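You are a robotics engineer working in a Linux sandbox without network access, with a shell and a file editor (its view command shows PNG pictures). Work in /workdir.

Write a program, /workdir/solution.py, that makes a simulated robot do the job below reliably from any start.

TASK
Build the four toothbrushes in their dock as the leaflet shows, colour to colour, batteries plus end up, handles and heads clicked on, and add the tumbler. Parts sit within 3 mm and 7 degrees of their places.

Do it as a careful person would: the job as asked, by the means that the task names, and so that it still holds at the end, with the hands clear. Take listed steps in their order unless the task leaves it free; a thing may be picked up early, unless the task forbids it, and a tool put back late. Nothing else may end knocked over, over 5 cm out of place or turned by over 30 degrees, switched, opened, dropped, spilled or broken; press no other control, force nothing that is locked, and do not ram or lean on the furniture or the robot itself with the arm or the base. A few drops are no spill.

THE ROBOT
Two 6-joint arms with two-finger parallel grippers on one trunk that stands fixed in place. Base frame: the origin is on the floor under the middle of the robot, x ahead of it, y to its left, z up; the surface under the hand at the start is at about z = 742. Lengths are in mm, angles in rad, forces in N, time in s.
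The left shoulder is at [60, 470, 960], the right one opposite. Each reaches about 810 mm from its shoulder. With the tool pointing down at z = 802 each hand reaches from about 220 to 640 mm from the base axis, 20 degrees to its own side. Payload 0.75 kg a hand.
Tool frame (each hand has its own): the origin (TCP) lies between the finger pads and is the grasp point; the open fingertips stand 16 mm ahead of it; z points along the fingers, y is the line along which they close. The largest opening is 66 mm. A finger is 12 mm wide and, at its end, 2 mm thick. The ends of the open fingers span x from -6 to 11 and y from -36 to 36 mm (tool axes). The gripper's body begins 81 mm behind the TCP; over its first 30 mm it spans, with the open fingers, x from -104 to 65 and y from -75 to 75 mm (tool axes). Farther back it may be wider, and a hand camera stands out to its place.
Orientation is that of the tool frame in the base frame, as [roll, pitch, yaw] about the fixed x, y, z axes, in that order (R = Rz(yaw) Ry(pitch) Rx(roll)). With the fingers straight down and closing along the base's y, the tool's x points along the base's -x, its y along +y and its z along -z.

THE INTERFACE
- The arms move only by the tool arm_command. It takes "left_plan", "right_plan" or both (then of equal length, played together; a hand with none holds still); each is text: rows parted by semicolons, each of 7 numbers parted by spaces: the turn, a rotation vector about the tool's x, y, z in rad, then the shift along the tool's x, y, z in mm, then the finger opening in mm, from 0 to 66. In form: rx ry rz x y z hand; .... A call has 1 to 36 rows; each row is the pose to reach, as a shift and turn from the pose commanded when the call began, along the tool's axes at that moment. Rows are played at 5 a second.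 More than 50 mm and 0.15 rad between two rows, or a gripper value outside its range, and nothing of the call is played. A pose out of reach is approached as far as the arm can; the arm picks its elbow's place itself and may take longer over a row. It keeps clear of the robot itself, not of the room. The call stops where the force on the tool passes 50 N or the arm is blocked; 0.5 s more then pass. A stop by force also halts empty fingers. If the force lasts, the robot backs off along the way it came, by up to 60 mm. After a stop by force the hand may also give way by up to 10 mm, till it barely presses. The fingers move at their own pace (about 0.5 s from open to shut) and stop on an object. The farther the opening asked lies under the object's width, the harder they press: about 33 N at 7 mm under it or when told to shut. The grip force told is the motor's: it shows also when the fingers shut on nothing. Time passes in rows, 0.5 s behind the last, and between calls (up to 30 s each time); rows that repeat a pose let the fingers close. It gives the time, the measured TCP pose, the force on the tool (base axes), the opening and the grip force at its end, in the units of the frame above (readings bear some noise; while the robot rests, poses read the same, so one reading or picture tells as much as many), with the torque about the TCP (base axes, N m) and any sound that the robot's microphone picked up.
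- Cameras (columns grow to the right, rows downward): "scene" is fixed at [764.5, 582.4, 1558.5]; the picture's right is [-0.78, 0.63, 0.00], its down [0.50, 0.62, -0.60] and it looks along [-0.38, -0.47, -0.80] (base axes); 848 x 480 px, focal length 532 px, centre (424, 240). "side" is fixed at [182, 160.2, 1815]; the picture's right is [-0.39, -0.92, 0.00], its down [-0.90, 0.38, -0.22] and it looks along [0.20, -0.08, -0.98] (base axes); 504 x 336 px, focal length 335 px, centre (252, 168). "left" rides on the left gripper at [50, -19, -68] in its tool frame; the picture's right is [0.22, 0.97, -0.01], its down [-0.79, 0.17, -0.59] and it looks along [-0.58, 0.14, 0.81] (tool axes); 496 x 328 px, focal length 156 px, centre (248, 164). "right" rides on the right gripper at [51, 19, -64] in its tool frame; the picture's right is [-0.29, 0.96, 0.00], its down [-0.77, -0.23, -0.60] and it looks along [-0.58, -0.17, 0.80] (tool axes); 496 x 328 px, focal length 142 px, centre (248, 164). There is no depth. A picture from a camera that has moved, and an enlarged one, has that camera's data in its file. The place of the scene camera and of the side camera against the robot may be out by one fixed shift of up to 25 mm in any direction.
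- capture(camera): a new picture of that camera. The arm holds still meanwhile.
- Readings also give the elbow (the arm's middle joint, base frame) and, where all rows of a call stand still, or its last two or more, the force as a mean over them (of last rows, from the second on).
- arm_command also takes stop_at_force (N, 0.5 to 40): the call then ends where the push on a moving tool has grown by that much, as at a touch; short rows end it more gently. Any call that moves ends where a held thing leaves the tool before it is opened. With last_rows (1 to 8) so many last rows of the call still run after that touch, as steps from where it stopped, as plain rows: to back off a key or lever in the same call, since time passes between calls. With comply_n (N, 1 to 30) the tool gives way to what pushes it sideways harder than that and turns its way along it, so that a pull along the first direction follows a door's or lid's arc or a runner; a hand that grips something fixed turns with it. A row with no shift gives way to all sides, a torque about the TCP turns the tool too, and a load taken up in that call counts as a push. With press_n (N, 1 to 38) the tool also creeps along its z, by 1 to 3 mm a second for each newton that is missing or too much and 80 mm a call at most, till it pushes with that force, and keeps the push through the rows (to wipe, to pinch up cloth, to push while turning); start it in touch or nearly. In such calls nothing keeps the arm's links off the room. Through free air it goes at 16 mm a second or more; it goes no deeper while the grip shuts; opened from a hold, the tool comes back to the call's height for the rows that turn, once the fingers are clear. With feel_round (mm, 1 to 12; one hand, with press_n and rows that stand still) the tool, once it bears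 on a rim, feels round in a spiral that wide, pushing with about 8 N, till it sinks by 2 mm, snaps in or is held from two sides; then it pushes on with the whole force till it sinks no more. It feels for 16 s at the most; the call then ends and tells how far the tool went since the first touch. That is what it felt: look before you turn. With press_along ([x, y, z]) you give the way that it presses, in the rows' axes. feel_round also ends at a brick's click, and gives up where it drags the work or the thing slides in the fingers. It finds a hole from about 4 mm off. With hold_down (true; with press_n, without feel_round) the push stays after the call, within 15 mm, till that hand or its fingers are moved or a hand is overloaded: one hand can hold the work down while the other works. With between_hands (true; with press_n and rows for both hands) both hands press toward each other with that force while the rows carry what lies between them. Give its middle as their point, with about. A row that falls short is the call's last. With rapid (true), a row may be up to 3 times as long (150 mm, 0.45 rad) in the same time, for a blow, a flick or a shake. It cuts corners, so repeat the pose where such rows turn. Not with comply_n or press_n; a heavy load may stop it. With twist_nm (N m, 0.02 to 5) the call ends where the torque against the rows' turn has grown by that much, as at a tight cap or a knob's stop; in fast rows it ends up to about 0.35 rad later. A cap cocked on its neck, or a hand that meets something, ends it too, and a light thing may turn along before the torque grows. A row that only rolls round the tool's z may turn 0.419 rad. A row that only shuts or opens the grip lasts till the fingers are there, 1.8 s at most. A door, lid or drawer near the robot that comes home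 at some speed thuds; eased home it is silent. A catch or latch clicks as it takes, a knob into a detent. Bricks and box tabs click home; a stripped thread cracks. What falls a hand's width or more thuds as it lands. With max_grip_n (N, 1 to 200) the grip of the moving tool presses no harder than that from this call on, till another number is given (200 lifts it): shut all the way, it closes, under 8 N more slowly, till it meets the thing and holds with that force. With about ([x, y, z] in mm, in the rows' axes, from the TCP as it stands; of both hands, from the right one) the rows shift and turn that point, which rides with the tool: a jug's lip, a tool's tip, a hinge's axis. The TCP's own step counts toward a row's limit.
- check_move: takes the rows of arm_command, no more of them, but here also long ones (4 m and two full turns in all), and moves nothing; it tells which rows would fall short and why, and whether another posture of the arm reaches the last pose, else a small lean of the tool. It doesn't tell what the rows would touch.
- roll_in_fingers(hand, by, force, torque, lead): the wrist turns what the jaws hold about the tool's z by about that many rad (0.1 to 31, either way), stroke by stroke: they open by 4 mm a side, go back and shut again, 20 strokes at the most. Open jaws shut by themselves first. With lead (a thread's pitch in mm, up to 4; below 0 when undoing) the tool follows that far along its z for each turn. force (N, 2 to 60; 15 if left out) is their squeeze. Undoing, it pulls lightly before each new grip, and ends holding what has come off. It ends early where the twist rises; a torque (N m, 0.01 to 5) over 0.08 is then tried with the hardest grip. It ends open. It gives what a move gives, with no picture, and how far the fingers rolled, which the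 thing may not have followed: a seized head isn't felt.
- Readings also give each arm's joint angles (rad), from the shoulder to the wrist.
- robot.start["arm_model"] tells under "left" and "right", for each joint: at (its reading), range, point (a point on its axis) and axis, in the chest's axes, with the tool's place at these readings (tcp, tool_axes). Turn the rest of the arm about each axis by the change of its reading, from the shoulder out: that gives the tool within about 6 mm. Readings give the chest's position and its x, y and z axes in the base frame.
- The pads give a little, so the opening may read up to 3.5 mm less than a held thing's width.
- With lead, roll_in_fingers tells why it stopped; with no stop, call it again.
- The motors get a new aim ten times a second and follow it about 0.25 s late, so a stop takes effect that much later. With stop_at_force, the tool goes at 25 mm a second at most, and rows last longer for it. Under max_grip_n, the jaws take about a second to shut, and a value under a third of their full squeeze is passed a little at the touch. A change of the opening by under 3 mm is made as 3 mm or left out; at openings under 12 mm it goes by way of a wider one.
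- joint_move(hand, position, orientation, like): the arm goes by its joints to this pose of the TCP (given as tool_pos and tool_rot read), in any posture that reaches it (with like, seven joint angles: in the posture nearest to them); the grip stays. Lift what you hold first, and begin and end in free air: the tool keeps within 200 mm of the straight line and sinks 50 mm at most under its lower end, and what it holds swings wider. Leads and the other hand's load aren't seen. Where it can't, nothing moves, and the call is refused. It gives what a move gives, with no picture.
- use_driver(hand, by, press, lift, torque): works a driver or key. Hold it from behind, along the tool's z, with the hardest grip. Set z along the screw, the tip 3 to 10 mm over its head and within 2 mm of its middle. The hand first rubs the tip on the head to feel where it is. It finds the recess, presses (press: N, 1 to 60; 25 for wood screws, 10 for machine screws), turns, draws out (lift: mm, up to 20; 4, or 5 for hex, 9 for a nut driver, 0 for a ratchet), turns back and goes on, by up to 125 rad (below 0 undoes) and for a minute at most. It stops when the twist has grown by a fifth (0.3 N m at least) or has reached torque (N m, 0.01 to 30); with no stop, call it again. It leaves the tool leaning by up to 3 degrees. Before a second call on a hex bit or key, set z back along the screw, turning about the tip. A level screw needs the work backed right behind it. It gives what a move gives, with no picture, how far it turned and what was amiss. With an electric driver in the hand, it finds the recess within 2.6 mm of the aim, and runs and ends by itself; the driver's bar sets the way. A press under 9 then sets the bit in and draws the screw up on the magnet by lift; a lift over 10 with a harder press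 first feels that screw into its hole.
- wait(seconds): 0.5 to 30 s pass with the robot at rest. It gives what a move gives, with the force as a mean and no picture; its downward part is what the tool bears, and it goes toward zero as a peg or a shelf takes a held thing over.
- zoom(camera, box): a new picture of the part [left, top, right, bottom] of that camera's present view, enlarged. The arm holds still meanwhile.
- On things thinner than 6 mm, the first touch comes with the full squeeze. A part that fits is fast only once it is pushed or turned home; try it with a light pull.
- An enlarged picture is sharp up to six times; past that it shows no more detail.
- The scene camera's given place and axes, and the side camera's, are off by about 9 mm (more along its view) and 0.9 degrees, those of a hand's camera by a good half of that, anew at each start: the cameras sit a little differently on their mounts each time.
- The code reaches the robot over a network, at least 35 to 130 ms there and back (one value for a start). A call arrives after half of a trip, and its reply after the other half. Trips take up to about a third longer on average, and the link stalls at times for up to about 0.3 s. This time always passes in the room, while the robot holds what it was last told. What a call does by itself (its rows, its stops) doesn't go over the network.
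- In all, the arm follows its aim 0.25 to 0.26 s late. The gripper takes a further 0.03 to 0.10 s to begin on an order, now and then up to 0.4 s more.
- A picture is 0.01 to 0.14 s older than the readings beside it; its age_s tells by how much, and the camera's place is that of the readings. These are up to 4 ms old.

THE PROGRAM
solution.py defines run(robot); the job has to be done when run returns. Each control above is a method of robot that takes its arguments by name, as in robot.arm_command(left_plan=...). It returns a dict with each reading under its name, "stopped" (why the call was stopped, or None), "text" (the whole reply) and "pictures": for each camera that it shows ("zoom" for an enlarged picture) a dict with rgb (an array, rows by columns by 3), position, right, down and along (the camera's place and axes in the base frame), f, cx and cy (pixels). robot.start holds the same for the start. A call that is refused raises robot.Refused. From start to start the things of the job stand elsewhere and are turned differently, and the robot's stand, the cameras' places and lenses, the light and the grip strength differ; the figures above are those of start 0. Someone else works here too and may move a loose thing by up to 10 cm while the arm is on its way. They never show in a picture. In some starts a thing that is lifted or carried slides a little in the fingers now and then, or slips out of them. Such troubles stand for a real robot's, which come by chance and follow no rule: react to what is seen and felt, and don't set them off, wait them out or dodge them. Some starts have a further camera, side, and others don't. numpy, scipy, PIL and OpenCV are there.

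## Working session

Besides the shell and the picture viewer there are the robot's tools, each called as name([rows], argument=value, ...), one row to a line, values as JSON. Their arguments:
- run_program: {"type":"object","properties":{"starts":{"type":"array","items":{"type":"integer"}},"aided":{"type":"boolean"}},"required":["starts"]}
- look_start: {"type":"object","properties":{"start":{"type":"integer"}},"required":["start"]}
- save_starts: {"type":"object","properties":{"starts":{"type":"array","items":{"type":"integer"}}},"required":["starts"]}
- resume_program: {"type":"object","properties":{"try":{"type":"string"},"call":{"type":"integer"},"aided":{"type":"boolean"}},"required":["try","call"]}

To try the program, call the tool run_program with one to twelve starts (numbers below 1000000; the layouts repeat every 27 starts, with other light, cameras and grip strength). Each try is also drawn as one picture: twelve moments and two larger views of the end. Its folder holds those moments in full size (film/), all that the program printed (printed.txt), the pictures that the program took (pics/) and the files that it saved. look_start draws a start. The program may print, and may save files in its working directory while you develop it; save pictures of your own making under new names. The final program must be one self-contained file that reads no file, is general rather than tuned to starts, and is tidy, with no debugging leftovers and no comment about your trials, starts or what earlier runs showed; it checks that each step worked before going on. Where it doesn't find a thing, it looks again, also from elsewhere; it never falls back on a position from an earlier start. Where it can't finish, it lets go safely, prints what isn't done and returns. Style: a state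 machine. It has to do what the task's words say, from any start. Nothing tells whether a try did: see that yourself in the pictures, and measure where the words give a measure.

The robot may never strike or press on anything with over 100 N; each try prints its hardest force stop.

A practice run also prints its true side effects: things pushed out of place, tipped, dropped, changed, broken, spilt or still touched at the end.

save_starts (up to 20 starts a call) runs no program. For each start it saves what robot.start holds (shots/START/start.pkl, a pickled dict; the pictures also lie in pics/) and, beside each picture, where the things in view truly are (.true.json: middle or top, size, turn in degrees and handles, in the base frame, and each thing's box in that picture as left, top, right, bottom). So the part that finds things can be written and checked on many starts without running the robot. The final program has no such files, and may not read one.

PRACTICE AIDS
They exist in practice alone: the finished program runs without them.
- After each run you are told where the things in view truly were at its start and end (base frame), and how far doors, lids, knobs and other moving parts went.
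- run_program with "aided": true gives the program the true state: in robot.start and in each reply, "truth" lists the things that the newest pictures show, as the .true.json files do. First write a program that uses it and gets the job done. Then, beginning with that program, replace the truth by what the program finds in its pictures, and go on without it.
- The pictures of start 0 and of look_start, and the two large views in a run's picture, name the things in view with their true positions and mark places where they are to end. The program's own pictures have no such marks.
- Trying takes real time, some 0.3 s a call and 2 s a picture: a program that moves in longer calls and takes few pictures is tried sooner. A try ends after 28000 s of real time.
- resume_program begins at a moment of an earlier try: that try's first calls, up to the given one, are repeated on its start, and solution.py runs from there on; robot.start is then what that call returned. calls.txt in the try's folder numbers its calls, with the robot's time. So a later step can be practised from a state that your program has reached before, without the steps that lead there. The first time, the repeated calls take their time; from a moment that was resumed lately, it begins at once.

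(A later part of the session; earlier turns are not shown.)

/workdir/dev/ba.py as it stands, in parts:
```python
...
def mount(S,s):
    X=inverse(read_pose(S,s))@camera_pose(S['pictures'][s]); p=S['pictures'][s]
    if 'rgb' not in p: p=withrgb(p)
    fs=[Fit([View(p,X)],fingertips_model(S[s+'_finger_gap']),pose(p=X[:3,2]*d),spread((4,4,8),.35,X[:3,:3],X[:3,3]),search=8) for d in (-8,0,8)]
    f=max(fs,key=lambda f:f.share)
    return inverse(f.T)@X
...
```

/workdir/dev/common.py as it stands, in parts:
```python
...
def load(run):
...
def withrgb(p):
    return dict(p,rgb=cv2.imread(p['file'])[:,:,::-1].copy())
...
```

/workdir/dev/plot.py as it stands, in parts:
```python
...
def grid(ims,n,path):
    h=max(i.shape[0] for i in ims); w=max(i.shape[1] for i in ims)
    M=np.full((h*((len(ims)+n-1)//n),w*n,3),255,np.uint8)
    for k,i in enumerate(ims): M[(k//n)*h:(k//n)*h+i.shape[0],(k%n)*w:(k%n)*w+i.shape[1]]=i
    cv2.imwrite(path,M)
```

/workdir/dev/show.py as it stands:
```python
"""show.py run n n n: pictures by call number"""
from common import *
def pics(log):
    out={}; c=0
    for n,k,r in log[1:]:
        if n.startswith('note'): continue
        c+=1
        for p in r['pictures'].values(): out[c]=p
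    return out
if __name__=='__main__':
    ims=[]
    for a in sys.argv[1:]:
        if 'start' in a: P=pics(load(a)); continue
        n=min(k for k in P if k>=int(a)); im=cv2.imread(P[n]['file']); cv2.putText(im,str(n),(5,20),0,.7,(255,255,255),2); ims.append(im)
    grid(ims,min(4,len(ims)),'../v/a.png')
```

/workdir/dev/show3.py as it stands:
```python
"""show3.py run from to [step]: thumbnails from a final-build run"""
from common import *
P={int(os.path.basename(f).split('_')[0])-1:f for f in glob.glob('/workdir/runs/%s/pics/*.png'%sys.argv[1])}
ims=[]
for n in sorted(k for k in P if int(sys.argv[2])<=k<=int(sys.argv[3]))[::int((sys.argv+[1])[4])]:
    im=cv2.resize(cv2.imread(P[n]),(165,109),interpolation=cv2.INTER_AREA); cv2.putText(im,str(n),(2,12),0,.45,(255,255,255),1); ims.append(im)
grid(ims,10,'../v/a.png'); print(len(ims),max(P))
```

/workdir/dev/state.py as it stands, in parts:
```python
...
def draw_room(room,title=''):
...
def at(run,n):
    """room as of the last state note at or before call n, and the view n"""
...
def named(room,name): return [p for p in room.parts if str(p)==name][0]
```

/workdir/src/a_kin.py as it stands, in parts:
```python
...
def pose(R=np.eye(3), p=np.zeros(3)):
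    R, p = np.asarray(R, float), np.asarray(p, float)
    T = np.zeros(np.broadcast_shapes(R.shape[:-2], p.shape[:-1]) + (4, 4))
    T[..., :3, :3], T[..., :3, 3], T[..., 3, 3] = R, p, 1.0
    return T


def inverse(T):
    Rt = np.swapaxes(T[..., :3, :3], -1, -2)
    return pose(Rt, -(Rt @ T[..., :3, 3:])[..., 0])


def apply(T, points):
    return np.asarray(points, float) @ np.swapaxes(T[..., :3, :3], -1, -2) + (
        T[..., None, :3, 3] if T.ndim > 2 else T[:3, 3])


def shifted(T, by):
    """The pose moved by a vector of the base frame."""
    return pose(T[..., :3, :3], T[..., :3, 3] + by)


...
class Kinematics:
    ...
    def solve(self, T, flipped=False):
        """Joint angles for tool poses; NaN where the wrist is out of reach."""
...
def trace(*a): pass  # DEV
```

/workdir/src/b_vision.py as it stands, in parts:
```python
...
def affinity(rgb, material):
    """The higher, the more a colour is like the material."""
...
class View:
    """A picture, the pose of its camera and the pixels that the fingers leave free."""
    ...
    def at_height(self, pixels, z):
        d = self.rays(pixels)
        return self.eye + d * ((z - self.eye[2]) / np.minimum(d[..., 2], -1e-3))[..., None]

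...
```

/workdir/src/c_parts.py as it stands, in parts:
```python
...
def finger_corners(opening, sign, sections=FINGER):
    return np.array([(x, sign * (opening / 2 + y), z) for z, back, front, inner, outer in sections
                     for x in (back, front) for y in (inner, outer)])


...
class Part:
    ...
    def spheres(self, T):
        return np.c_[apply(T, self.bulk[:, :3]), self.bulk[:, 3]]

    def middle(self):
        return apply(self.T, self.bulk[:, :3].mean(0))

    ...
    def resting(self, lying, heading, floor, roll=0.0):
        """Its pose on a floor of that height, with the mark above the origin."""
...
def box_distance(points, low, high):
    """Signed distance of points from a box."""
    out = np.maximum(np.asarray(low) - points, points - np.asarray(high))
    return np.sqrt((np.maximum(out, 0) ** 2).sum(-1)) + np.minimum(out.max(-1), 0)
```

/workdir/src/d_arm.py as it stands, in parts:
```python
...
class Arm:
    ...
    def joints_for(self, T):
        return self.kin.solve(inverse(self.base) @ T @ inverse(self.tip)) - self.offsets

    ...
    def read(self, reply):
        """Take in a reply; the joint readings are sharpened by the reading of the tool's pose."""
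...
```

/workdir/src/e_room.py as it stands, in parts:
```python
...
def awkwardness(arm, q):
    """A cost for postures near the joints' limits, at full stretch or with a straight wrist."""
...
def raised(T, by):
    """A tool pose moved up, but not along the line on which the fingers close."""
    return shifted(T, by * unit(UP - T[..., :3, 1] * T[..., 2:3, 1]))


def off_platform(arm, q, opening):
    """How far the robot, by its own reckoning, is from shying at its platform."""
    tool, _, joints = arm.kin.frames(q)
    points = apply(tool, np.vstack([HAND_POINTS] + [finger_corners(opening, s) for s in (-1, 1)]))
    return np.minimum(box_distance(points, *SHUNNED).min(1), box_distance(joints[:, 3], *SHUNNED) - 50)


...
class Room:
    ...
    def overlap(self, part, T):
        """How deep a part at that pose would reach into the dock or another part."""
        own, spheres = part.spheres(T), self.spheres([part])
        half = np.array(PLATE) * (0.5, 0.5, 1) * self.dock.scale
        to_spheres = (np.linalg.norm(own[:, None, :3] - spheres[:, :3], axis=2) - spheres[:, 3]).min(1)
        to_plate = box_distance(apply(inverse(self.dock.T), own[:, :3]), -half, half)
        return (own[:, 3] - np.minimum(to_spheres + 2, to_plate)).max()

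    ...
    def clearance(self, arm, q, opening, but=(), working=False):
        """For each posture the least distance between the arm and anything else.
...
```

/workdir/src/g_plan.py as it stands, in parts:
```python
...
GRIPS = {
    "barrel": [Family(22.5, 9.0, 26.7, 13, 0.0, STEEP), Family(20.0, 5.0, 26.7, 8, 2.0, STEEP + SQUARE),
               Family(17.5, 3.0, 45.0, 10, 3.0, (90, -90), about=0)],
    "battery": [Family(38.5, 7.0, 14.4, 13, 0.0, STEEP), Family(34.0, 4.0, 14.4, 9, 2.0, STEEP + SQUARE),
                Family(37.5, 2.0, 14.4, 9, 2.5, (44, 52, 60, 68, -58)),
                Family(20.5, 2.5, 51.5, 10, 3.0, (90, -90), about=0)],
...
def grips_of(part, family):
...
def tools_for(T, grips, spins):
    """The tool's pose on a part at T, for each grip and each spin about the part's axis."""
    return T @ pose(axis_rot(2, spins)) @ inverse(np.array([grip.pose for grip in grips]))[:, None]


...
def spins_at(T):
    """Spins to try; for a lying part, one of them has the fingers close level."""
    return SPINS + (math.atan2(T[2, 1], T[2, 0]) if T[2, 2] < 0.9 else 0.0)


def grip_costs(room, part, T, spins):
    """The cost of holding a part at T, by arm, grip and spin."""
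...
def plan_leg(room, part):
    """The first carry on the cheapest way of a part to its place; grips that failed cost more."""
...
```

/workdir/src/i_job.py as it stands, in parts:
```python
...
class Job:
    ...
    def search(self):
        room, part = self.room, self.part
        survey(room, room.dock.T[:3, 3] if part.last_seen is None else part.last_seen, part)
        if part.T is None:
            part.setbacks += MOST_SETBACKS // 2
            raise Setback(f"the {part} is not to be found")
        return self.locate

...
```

```bash
cd /workdir/dev && cat > an72.py <<'EOF'
from state import *
S=pickle.load(open('../v/S.pkl','rb')); room,_=at('021_start17',600); arms={a.side:a for a in room.arms}
S=[x for x in S if x[3]=='' or 'body' in x[3]]
pts=np.vstack([HAND_POINTS]+[finger_corners(30.,s) for s in (-1,1)])
P=np.array([apply(Ts,pts)-arms[s].kin.shoulder for s,Ts,k,w in S]); K=np.array([x[2] for x in S])
C=np.array([apply(Ts,arms[s].mount[None,:3,3])[:,0]-arms[s].kin.shoulder for s,Ts,k,w in S])
F=np.array([off_platform(arms[s],arms[s].kin.solve(Ts),30.) for s,Ts,k,w in S])
def first(f): return np.where((f<0).any(1),(f<0).argmax(1),f.shape[1])
old=box_distance(P,(-FAR,-80,-FAR),(70,80,40)).min(2)
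res=[]
for X in range(90,130,5):
  for Y in range(85,125,5):
    for Z in range(-80,-10,5):
      a=box_distance(P,(-FAR,-Y,-FAR),(X,Y,Z)).min(2); c=box_distance(C,(-FAR,-Y,-FAR),(X,Y,Z))
      for r in (0,30,35,40,45,50):
       for o in (1,10,20,30):
        k=first(np.min([F+3,a+3,c-r+3,old-o],0))
        res.append(((k>K).sum(),np.maximum(K-k,0).mean(),X,Y,Z,r,o))
res=np.array(res)
for m in (0,2,5,10,20,40):
  for sel in (res[:,5]>=0,res[:,5]==0,(res[:,5]==0)&(res[:,6]==1)):
    r=res[(res[:,0]<=m)&sel]
    if len(r): print(r[r[:,1].argmin()],end='')
  print()
EOF
python an72.py
```

```text
[  0.    12.93 125.   120.   -20.    35.     1.  ][  0.    14.85 125.   120.   -20.     0.    30.  ]
[  2.    11.32 125.   120.   -25.     0.     1.  ][  2.    11.32 125.   120.   -25.     0.     1.  ][  2.    11.32 125.   120.   -25.     0.     1.  ]
[  4.     9.77 120.   120.   -25.     0.     1.  ][  4.     9.77 120.   120.   -25.     0.     1.  ][  4.     9.77 120.   120.   -25.     0.     1.  ]
[ 10.     7.84 115.   110.   -25.     0.     1.  ][ 10.     7.84 115.   110.   -25.     0.     1.  ][ 10.     7.84 115.   110.   -25.     0.     1.  ]
[ 19.     6.98 125.    85.   -50.     0.     1.  ][ 19.     6.98 125.    85.   -50.     0.     1.  ][ 19.     6.98 125.    85.   -50.     0.     1.  ]
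[ 40.     5.21 115.   105.   -55.     0.     1.  ][ 40.     5.21 115.   105.   -55.     0.     1.  ][ 40.     5.21 115.   105.   -55.     0.     1.  ]
```

```bash
cd /workdir/dev && cat > an73.py <<'EOF'
exec(open('an72.py').read().split('res=[]')[0])
bad=np.arange(P.shape[1])>=K[:,None]; ok=(F>-3)&(old>1)
for box in ((115,110,-25),(115,105,-55),(100,100,-30),(105,100,-40)):
    a=box_distance(P,(-FAR,-box[1],-FAR),box).min(2)
    print(box,[(lo,int((ok&(a>=lo)&(a<lo+5)).sum()),round(bad[ok&(a>=lo)&(a<lo+5)].mean(),2)) for lo in range(-30,25,5)])
for R,Z in ((110,-20),(110,-40)):
    a=np.maximum(np.hypot(P[...,0],P[...,1])-R,P[...,2]-Z).min(2)
    print(R,Z,[(lo,int((ok&(a>=lo)&(a<lo+5)).sum()),round(bad[ok&(a>=lo)&(a<lo+5)].mean(),2)) for lo in range(-30,25,5)])
EOF
python an73.py 2>/dev/null | sed 's/np.float64//g'
```

```text
(115, 110, -25) [(-30, 346, (0.67)), (-25, 316, (0.43)), (-20, 309, (0.39)), (-15, 576, (0.32)), (-10, 526, (0.22)), (-5, 719, (0.06)), (0, 534, (0.02)), (5, 679, (0.0)), (10, 639, (0.0)), (15, 609, (0.0)), (20, 387, (0.0))]
(115, 105, -55) [(-30, 156, (0.86)), (-25, 191, (0.74)), (-20, 217, (0.58)), (-15, 378, (0.49)), (-10, 404, (0.39)), (-5, 574, (0.25)), (0, 483, (0.15)), (5, 630, (0.06)), (10, 631, (0.02)), (15, 657, (0.0)), (20, 479, (0.0))]
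(100, 100, -30) [(-30, 52, (0.98)), (-25, 115, (0.88)), (-20, 198, (0.66)), (-15, 412, (0.58)), (-10, 313, (0.38)), (-5, 376, (0.31)), (0, 606, (0.31)), (5, 515, (0.18)), (10, 662, (0.04)), (15, 510, (0.01)), (20, 637, (0.0))]
(105, 100, -40) [(-30, 60, (0.98)), (-25, 135, (0.84)), (-20, 318, (0.7)), (-15, 293, (0.48)), (-10, 291, (0.42)), (-5, 546, (0.34)), (0, 491, (0.25)), (5, 645, (0.09)), (10, 490, (0.03)), (15, 642, (0.01)), (20, 615, (0.0))]
110 -20 [(-30, 57, (0.86)), (-25, 120, (0.72)), (-20, 200, (0.44)), (-15, 400, (0.63)), (-10, 386, (0.4)), (-5, 540, (0.34)), (0, 431, (0.13)), (5, 540, (0.15)), (10, 510, (0.04)), (15, 795, (0.03)), (20, 749, (0.01))]
110 -40 [(-30, 37, (0.92)), (-25, 80, (0.86)), (-20, 152, (0.58)), (-15, 286, (0.74)), (-10, 304, (0.53)), (-5, 430, (0.43)), (0, 384, (0.24)), (5, 466, (0.22)), (10, 454, (0.1)), (15, 729, (0.04)), (20, 772, (0.02))]
```

```bash
cd /workdir/dev && grep -n "blue handle\|SETBACK\|^.*plan" ../runs/021_start18/trace.txt | grep -v "close\|barrel\|battery" | cut -c1-190 | head -60; cat an55.py
```

```text
278:[363] STATE locate blue handle
281:[368] STATE take blue handle
282:[368] SETBACK no hand can bring the blue handle to its place
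283:[368] STATE recover blue handle
284:[368] STATE choose blue handle
289:[373] plan purple handle end lying side 0 grip (4, -90) lateral -0.50 cost 20.91 11.16 direct inf
301:[394] plan purple handle end 0 side 0 grip (0, 60) lateral -0.00 cost 1.87 1.07 direct 1.87
325:[424] plan green handle end 0 side 1 grip (0, 60) lateral -0.00 cost 2.73 1.09 direct 2.73
349:[455] plan orange handle end 0 side 1 grip (0, 52) lateral 0.00 cost 4.01 1.23 direct 4.01
376:[490] STATE locate blue handle
378:[493] STATE take blue handle
379:[493] SETBACK no hand can bring the blue handle to its place
380:[493] STATE recover blue handle
381:[493] STATE choose blue handle
382:[493] STATE locate blue handle
384:[496] STATE take blue handle
385:[496] SETBACK no hand can bring the blue handle to its place
386:[496] STATE recover blue handle
387:[496] STATE choose blue handle
388:[496] STATE locate blue handle
390:[499] STATE take blue handle
391:[499] SETBACK no hand can bring the blue handle to its place
392:[499] STATE recover blue handle
393:[499] STATE choose blue handle
394:[499] STATE locate blue handle
396:[502] STATE take blue handle
397:[502] SETBACK no hand can bring the blue handle to its place
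398:[502] STATE recover blue handle
399:[502] STATE choose blue handle
406:[508] plan purple head end 0 side 1 grip (0, 0) lateral -0.00 cost 1.34 0.66 direct 1.34
439:[549] plan green head end 0 side 1 grip (0, 12) lateral -0.01 cost 1.92 1.17 direct 1.92
467:[584] plan orange head end 0 side 1 grip (0, 24) lateral 0.00 cost 3.81 1.77 direct 3.81
498:[624] plan tumbler end 0 side 1 grip (0, 12) lateral 0.01 cost 1.12 0.57 direct 1.12
518:[651] STATE locate blue handle
520:[654] STATE take blue handle
521:[654] plan blue handle end 0 side 1 grip (4, -70) lateral 0.26 cost 12.56 8.95 direct 12.56
526:[666] STATE seat blue handle
559:[712] SETBACK the blue handle does not go in
560:[712] STATE recover blue handle
561:[715] STATE choose blue handle
562:[715] STATE verify blue handle
565:[719]   offset blue handle [ 0.65  0.12  0.14  0.02 -0.02  2.18] True 
566:[719] STATE choose blue handle
570:[722] plan blue head end 0 side 1 grip (0, 0) lateral -0.00 cost 1.15 0.59 direct 1.15
from state import *
import sys,re,glob
ims=[]
for d in sorted(glob.glob('/workdir/runs/%s*'%sys.argv[1])):
    run=d.split('/')[-1]; last=[]
    for m in re.finditer(r'\[(\d+)\] SETBACK no hand',open(d+'/trace.txt').read()):
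        room,_=at(run,int(m[1])+1); 
        st=[k for n,k,_ in load(run) if n=='note:state' and k['n']==int(m[1])] if 0 else None
        name=re.match(r'.*bring the (.*) to its',open(d+'/trace.txt').read()[m.start():].split('\n')[0])[1]
        for p in room.parts:
            if str(p)==name and p.T is not None and p.T[2,2]<.9 and all(np.linalg.norm(p.middle()-l)>15 for l in last):
                last.append(p.middle()); c=grip_costs(room,p,p.T,spins_at(p.T)); names=[(i,t) for i,f in enumerate(GRIPS[p.kind]) for t in f.tilts]
                print(run,m[1],p,(p.middle()-UP*room.table).round(1),'axis',p.T[:3,2].round(2),'takes',[('LR'[a],names[k]) for a,k in np.argwhere(np.isfinite(c.min(2)))][:8],'stops',len(stops_for(room,p,False)),len(stops_for(room,p,True)))
                im=draw_room(room,run[4:]+' '+m[1]); s=p.middle(); cv2.circle(im,(int((684-s[1])*3/8),int((804-s[0])*3/8)),20,(0,0,0),1); ims.append(im)
while len(ims)%3: ims.append(0*ims[0])
cv2.imwrite('/workdir/v/a.png',np.vstack([np.hstack(ims[i:i+3]) for i in range(0,len(ims),3)]))
```

```bash
cd /workdir/dev && python an55.py 021 && cp ../v/a.png ../v/b.png && python show.py 021_start18 492 493 653 654 && cp ../v/a.png ../v/c.png && python show3.py 020_start16 130 420 2 && python -c "
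import cv2,numpy as np
ims=[cv2.imread('/workdir/v/%s.png'%n) for n in 'bca']; ims=[cv2.resize(i,None,fx=1500/i.shape[1],fy=1500/i.shape[1]) for i in ims]; cv2.imwrite('/workdir/v/a.png',np.vstack(ims))"
```

```text
021_start18 368 blue handle [584.9 -36.3  11.3] axis [-0.92  0.38 -0.05] takes [] stops 14 56
58 932
```

View /workdir/v/a.png

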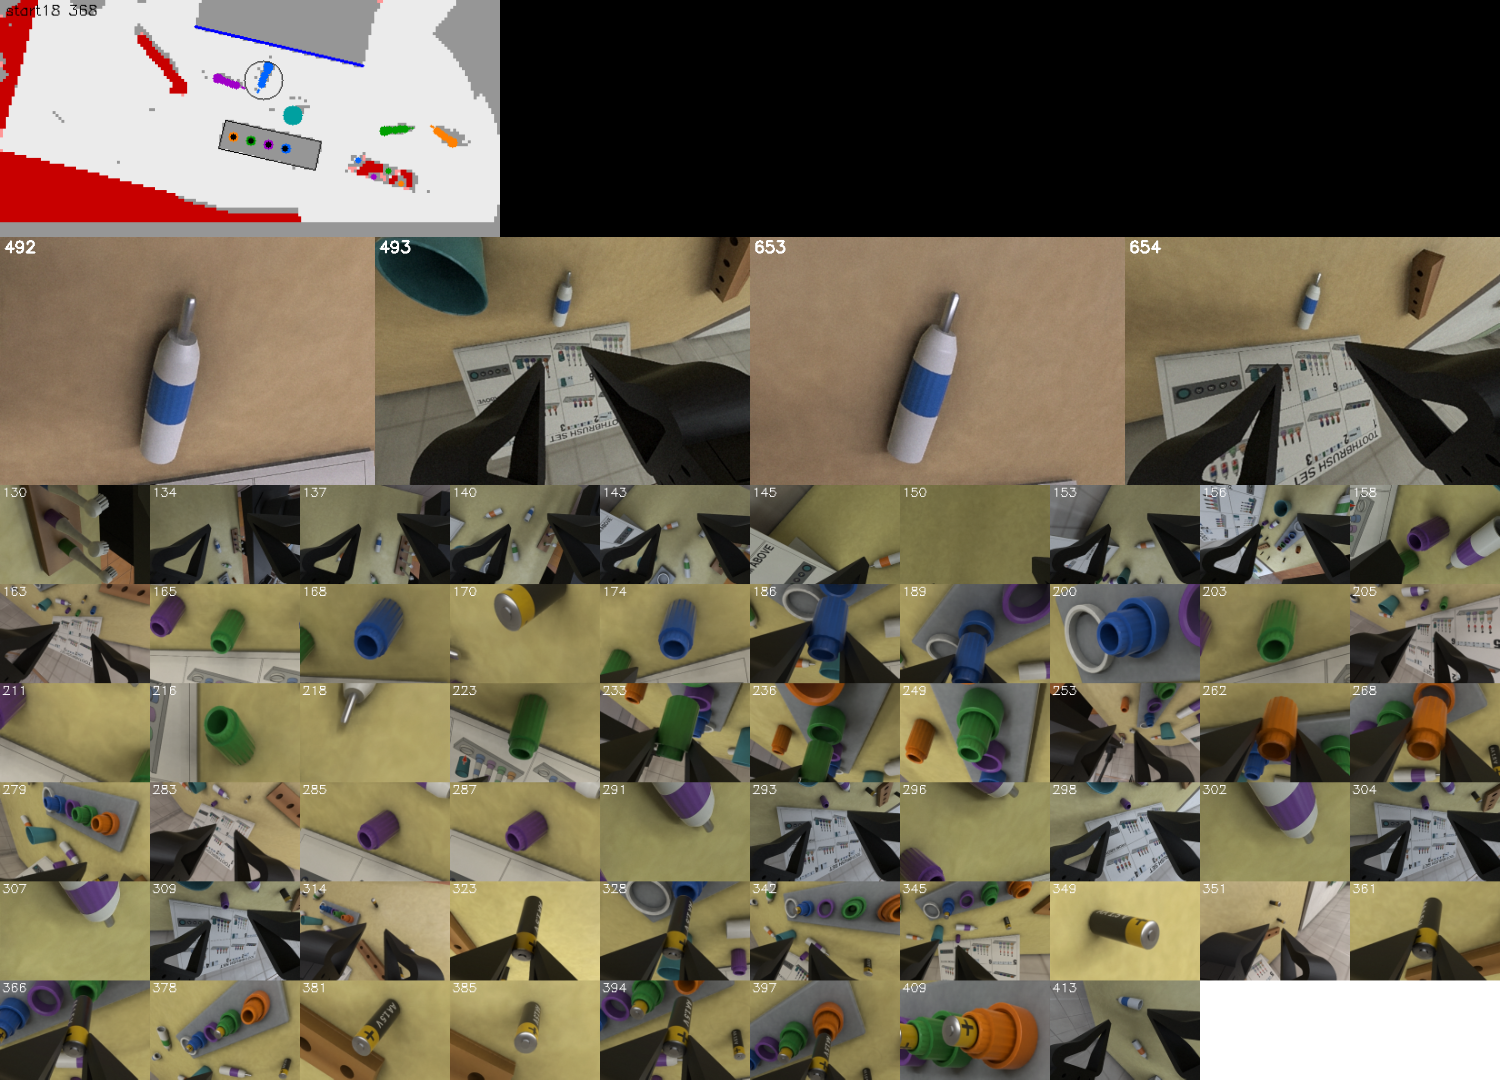

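```bash
cd /workdir/dev && cat an59.py; cat > an74.py <<'EOF'
from state import *
def why(room,p):
    spins=spins_at(p.T)
    for arm in room.arms:
        for fi,f in enumerate(GRIPS[p.kind]):
            grips=grips_of(p,f)
            for t,g,tools in zip(f.tilts,grips,tools_for(p.T,grips,spins)):
                u=np.flatnonzero((abs(tools[:,2,1])<.8)&(tools[:,2,2]<-.2))
                if not len(u): continue
                q=np.array([arm.joints_for(raised(tools[u],s*g.rise)) for s in (0,.25,.55,1)])
                c=awkwardness(arm,q); ok=np.isfinite(c.max(0))
                if not ok.any(): continue
                q=q[:,ok]; free=room.clearance(arm,q.reshape(-1,6),g.opening,[p],True).reshape(4,-1).min(0)
                alone=room.clearance(arm,q.reshape(-1,6),g.opening,room.parts,True).reshape(4,-1).min(0)
                L=room.leaflet; room.leaflet=None; nol=room.clearance(arm,q.reshape(-1,6),g.opening,room.parts,True).reshape(4,-1).min(0); room.leaflet=L
                print(arm.side,fi,t,'lat',tools[u][ok][:,2,1],'free',free.round(),'alone',alone.round(),'noleaf',nol.round())
if __name__=='__main__':
    room,_=at('021_start18',494); p=named(room,'blue handle'); why(room,p); print(room.leaflet, room.arms[0].kin.upper,room.arms[0].kin.fore,room.arms[0].kin.hand, room.arms[0].kin.low, room.arms[0].kin.high)
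EOF
python an74.py
```

```text
"""an59.py kind n: planner on random fallen poses"""
from state import *
import time
kind=sys.argv[1]; N=int(sys.argv[2]); rng=np.random.default_rng(1); res=[]; ims=[]
for d in sorted(glob.glob('/workdir/runs/01[45]*')):
    run=d.split('/')[-1]; log=load(run)
    takes=[int(l[1:l.index(']')]) for l in open(d+'/trace.txt') if 'STATE take' in l and kind in l]
    for _ in range(N):
        if not takes: break
        n=rng.choice(takes); room,_v=at(run,n+1); p=room.part
        if p.T is None: continue
        m=p.middle()
        for _ in range(50):
            spot=m+rng.normal(0,35,3)+(room.dock.T[:3,3]-m)*rng.random()*(rng.random()<.4)
            T=shifted(p.resting(True,rng.uniform(0,6.28),room.table,rng.choice([0,1.57,3.14,4.71])),spot*(1,1,0))
            c=ndimage.map_coordinates(room.to_clutter,((p.spheres(T)[:,:2]-CELLS[0,0])/CELL).T,order=1,mode='nearest')
            if room.overlap(p,T)<1 and p.spheres(T)[:,0].min()>190 and c.min()>4: break
        p.T=T; T0=T; t=time.time(); legs=0; why=''
        try:
            while legs<5:
                leg=plan_leg(room,p); legs+=1
                if leg.stop is None: break
                p.T=leg.stop
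        except Setback as e:
            c=grip_costs(room,p,p.T,spins_at(p.T)); names=[(i,t) for i,f in enumerate(GRIPS[p.kind]) for t in f.tilts]
            tk=[('LR'[a],*names[k]) for a,k in np.argwhere(np.isfinite(c.min(2)))]
            why='notake' if not tk else 'noway'
            print(run,n,legs,why,(p.middle()-UP*room.table).round(),p.T[:2,2].round(1),'y',p.T[2,1].round(1),'ovl %.0f'%room.overlap(p,p.T),tk[:6])
            im=draw_room(room,run[4:]+' '+why); s=p.middle(); cv2.circle(im,(int((684-s[1])*3/8),int((804-s[0])*3/8)),20,(0,0,0),1); ims.append(im)
        res.append((legs if not why else -1,time.time()-t))
r=np.array(res); print(kind,{int(k):int((r[:,0]==k).sum()) for k in np.unique(r[:,0])},'time',r[:,1].mean().round(1),r[:,1].max().round(1))
if ims: grid(ims[:12],3,'../v/a_%s.png'%kind)
left 3 45 lat [0.26] free [-31.] alone [-31.] noleaf [-31.]
right 0 45 lat [-0.71 -0.5 ] free [-49. -31.] alone [-49. -29.] noleaf [-49. -29.]
right 0 52 lat [-0.71 -0.5 ] free [-44. -31.] alone [-44. -31.] noleaf [-44. -31.]
right 0 60 lat [-0.5] free [-31.] alone [-31.] noleaf [-31.]
right 0 68 lat [-0.5] free [-31.] alone [-31.] noleaf [-31.]
right 0 76 lat [-0.5] free [-31.] alone [-31.] noleaf [-31.]
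right 0 -48 lat [0.5] free [-35.] alone [-35.] noleaf [-35.]
right 0 -60 lat [0.5] free [-35.] alone [-35.] noleaf [-35.]
right 0 -75 lat [0.5] free [-33.] alone [-33.] noleaf [-33.]
right 0 -90 lat [0.71] free [-42.] alone [-42.] noleaf [-42.]
right 1 45 lat [-0.71 -0.5 ] free [-35. -31.] alone [-29. -23.] noleaf [-29. -23.]
right 1 52 lat [-0.71 -0.5 ] free [-37. -31.] alone [-24. -14.] noleaf [-24. -14.]
right 1 60 lat [-0.5] free [-31.] alone [-11.] noleaf [-11.]
right 1 68 lat [-0.5] free [-26.] alone [-10.] noleaf [-10.]
right 1 76 lat [-0.5] free [-10.] alone [-8.] noleaf [-8.]
right 1 -48 lat [0.5] free [-31.] alone [-16.] noleaf [-16.]
right 1 -60 lat [0.5] free [-30.] alone [-14.] noleaf [-14.]
right 1 -75 lat [0.5] free [-11.] alone [-11.] noleaf [-11.]
right 1 -90 lat [0.71] free [-19.] alone [-19.] noleaf [-19.]
right 2 45 lat [-0.71] free [-33.] alone [-33.] noleaf [-33.]
right 2 60 lat [-0.5] free [-20.] alone [-15.] noleaf [-15.]
right 2 75 lat [-0.5] free [-14.] alone [-14.] noleaf [-14.]
right 2 -48 lat [0.5] free [-31.] alone [-20.] noleaf [-20.]
right 2 -60 lat [0.5] free [-19.] alone [-19.] noleaf [-19.]
right 2 -75 lat [0.5] free [-16.] alone [-16.] noleaf [-16.]
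right 2 -90 lat [0.71] free [-25.] alone [-25.] noleaf [-25.]
right 3 45 lat [-0.71 -0.5 ] free [-38. -35.] alone [-38. -24.] noleaf [-38. -24.]
right 3 60 lat [-0.71 -0.5 ] free [-37. -31.] alone [-34. -21.] noleaf [-34. -21.]
right 3 75 lat [-0.5] free [-30.] alone [-20.] noleaf [-20.]
right 3 90 lat [-0.5] free [-16.] alone [-16.] noleaf [-16.]
right 3 -48 lat [0.5] free [-36.] alone [-26.] noleaf [-26.]
right 3 -60 lat [0.5] free [-31.] alone [-25.] noleaf [-25.]
right 3 -75 lat [0.5] free [-24.] alone [-22.] noleaf [-22.]
right 3 -90 lat [0.71 0.5 ] free [-30. -17.] alone [-30. -17.] noleaf [-30. -17.]
right 4 75 lat [-0.5] free [-31.] alone [-0.] noleaf [-0.]
right 4 90 lat [-0.5] free [-27.] alone [4.] noleaf [4.]
right 4 -70 lat [0.5  0.26] free [-31.  -4.] alone [-4.  4.] noleaf [-4.  4.]
right 4 -90 lat [0.71 0.5 ] free [-25. -21.] alone [-2.  3.] noleaf [-2.  3.]
(array([[ -0.23,   0.84,   0.49, 681.38],
       [ -0.97,  -0.2 ,  -0.12, -62.41],
       [  0.  ,  -0.51,   0.86, 735.18],
       [  0.  ,   0.  ,   0.  ,   1.  ]]), (np.float64(-218.83336221170796), -4, -100), (np.float64(253.16738220423827), 200, np.float64(333.6365366137484))) 305.8803033867987 299.9621476119945 199.73066865156187 [-3.05 -1.82  0.03 -3.05 -1.83 -3.05] [3.05 1.22 3.11 3.05 2.2  3.05]
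```

```bash
cd /workdir/dev && cat > an75.py <<'EOF'
"""an75.py kind n rmin rmax: planner on far-out natural poses"""
from state import *
import time,collections
kind=sys.argv[1]; N=int(sys.argv[2]); r0,r1=map(float,sys.argv[3:5]); rng=np.random.default_rng(2); res=collections.Counter(); ims=[]; ts=[]; keep=[]
for d in sorted(glob.glob('/workdir/runs/018*')+glob.glob('/workdir/runs/021*')):
    run=d.split('/')[-1]
    takes=[int(l[1:l.index(']')]) for l in open(d+'/trace.txt') if 'STATE take' in l and kind in l]
    for _ in range(N):
        n=takes[-1]; room,_v=at(run,n+1); p=room.part
        for _ in range(5000):
            spot=np.array([rng.uniform(450,700),rng.uniform(-400,400),0]); r=min(np.hypot(*(spot-a.kin.shoulder)[:2]) for a in room.arms)
            T=shifted(p.resting(kind=='handle',rng.uniform(0,6.28),room.table),spot)
            if not r0<r<r1: continue
            S=p.spheres(T); c=ndimage.map_coordinates(room.to_clutter,((S[:,:2]-CELLS[0,0])/CELL).T,order=1,mode='nearest')
            if room.overlap(p,T)<-12 and c.min()>25 and (not room.leaflet or (box_distance(apply(inverse(room.leaflet[0]),S[:,:3]),*room.leaflet[1:])-S[:,3]).min()>15): break
        else: continue
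        p.T=T; t=time.time()
        try: plan_leg(room,p); why='ok'
        except Setback:
            saved=[(o,o.T) for o in room.parts if o is not p and not o.in_dock]
            for o,_ in saved: o.T=None
            try: plan_leg(room,p); why='blocked'
            except Setback: why='noway' if np.isfinite(grip_costs(room,p,p.T,spins_at(p.T)).min()) else 'notake'
            for o,X in saved: o.T=X
            if why!='blocked':
                print(run,n,why,spot.round(),round(r),p.T[:2,2].round(1)); keep.append((run,n,T))
                im=draw_room(room,run[4:]+' '+why); s=p.middle(); cv2.circle(im,(int((684-s[1])*3/8),int((804-s[0])*3/8)),20,(0,0,0),1); ims.append(im)
        res[why]+=1; ts.append(time.time()-t)
print(kind,dict(res),'time',np.mean(ts).round(1),np.max(ts).round(1)); pickle.dump(keep,open('../v/keep_%s.pkl'%kind,'wb'))
if ims: grid(ims[:12],3,'../v/a_%s.png'%kind)
EOF
(OMP_NUM_THREADS=1 python an75.py handle 4 640 705 > ../v/o1.txt &  OMP_NUM_THREADS=1 python an75.py barrel 4 660 750 > ../v/o2.txt; OMP_NUM_THREADS=1 python an75.py battery 4 660 750 >> ../v/o2.txt; OMP_NUM_THREADS=1 python an75.py tumbler 4 640 750 >> ../v/o2.txt; wait); cat ../v/o1.txt ../v/o2.txt
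```

```text
Still running in the background as job /tmp/bash_jobs.1000/d1b5386912a3 (pid 8126).
```

```bash
cd /workdir/dev && cat ../v/o1.txt ../v/o2.txt
```

```text
018_start34 506 notake [ 693. -186.    0.] 694 [-0.1  1. ]
018_start38 455 notake [696. 329.   0.] 652 [0.2 1. ]
018_start62 476 notake [ 694. -361.    0.] 643 [ 0.4 -0.9]
021_start14 595 notake [ 649. -109.    0.] 691 [-0.6  0.8]
021_start25 510 notake [679. 156.   0.] 694 [ 0.1 -1. ]
handle {'ok': 66, 'notake': 5, 'blocked': 1} time 8.0 25.8
021_start25 238 notake [671. -63.   0.] 734 [0. 0.]
barrel {'ok': 71, 'notake': 1} time 1.1 5.7
battery {'ok': 72} time 0.6 3.8
tumbler {'ok': 72} time 1.3 3.6
```

```bash
cd /workdir/dev && cat > an76.py <<'EOF'
from an74 import *
for n in (286,288):
    f=glob.glob('../runs/020_start16/pics/%03d_*.png'%n)[0]; p=json.load(open(f[:-4]+'.json')); p['file']=f; v=View(withrgb(p))
    a=affinity(v.rgb,PURPLE); px=np.argwhere(a>.4).mean(0)[::-1]; print(v.at_height(px,761))
f=glob.glob('../runs/020_start16/pics/%03d_*.png'%159)[0]; p=json.load(open(f[:-4]+'.json')); p['file']=f; v=View(withrgb(p))
a=affinity(v.rgb,PURPLE); a[:,330:]=0; px=np.argwhere(a>.4).mean(0)[::-1]; print('before',v.at_height(px,761))
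import re
t=open('../runs/021_start16/trace.txt').read(); n=int(re.search(r'\[(\d+)\] STATE take purple barrel',t)[1])
room,_=at('021_start16',n+1); p=room.part; print(p.T[:3,3],room.leaflet)
for y in (-60,-30,0,30):
    row=''
    for x in (600,615,630,645,660):
        p.T=pose(p=(x,y,room.table))
        try: plan_leg(room,p); row+=' ok'
        except Setback: row+=' --'
    print(y,row)
EOF
python an76.py
```

```text
[612.48 -37.95 761.  ]
[612.31 -37.72 761.  ]
before [610.43  24.37 761.  ]
[600.69  26.09 738.53] (array([[ -0.08,   0.86,   0.5 , 655.67],
       [ -1.  ,  -0.07,  -0.04,  16.94],
       [  0.  ,  -0.5 ,   0.87, 738.53],
       [  0.  ,   0.  ,   0.  ,   1.  ]]), (np.float64(-230.90332484177938), -4, -100), (np.float64(235.84142616128977), 200, np.float64(324.4802117178393)))
-60  ok -- -- -- --
-30  -- -- -- -- --
0  ok ok -- -- --
30  ok ok ok -- --
```

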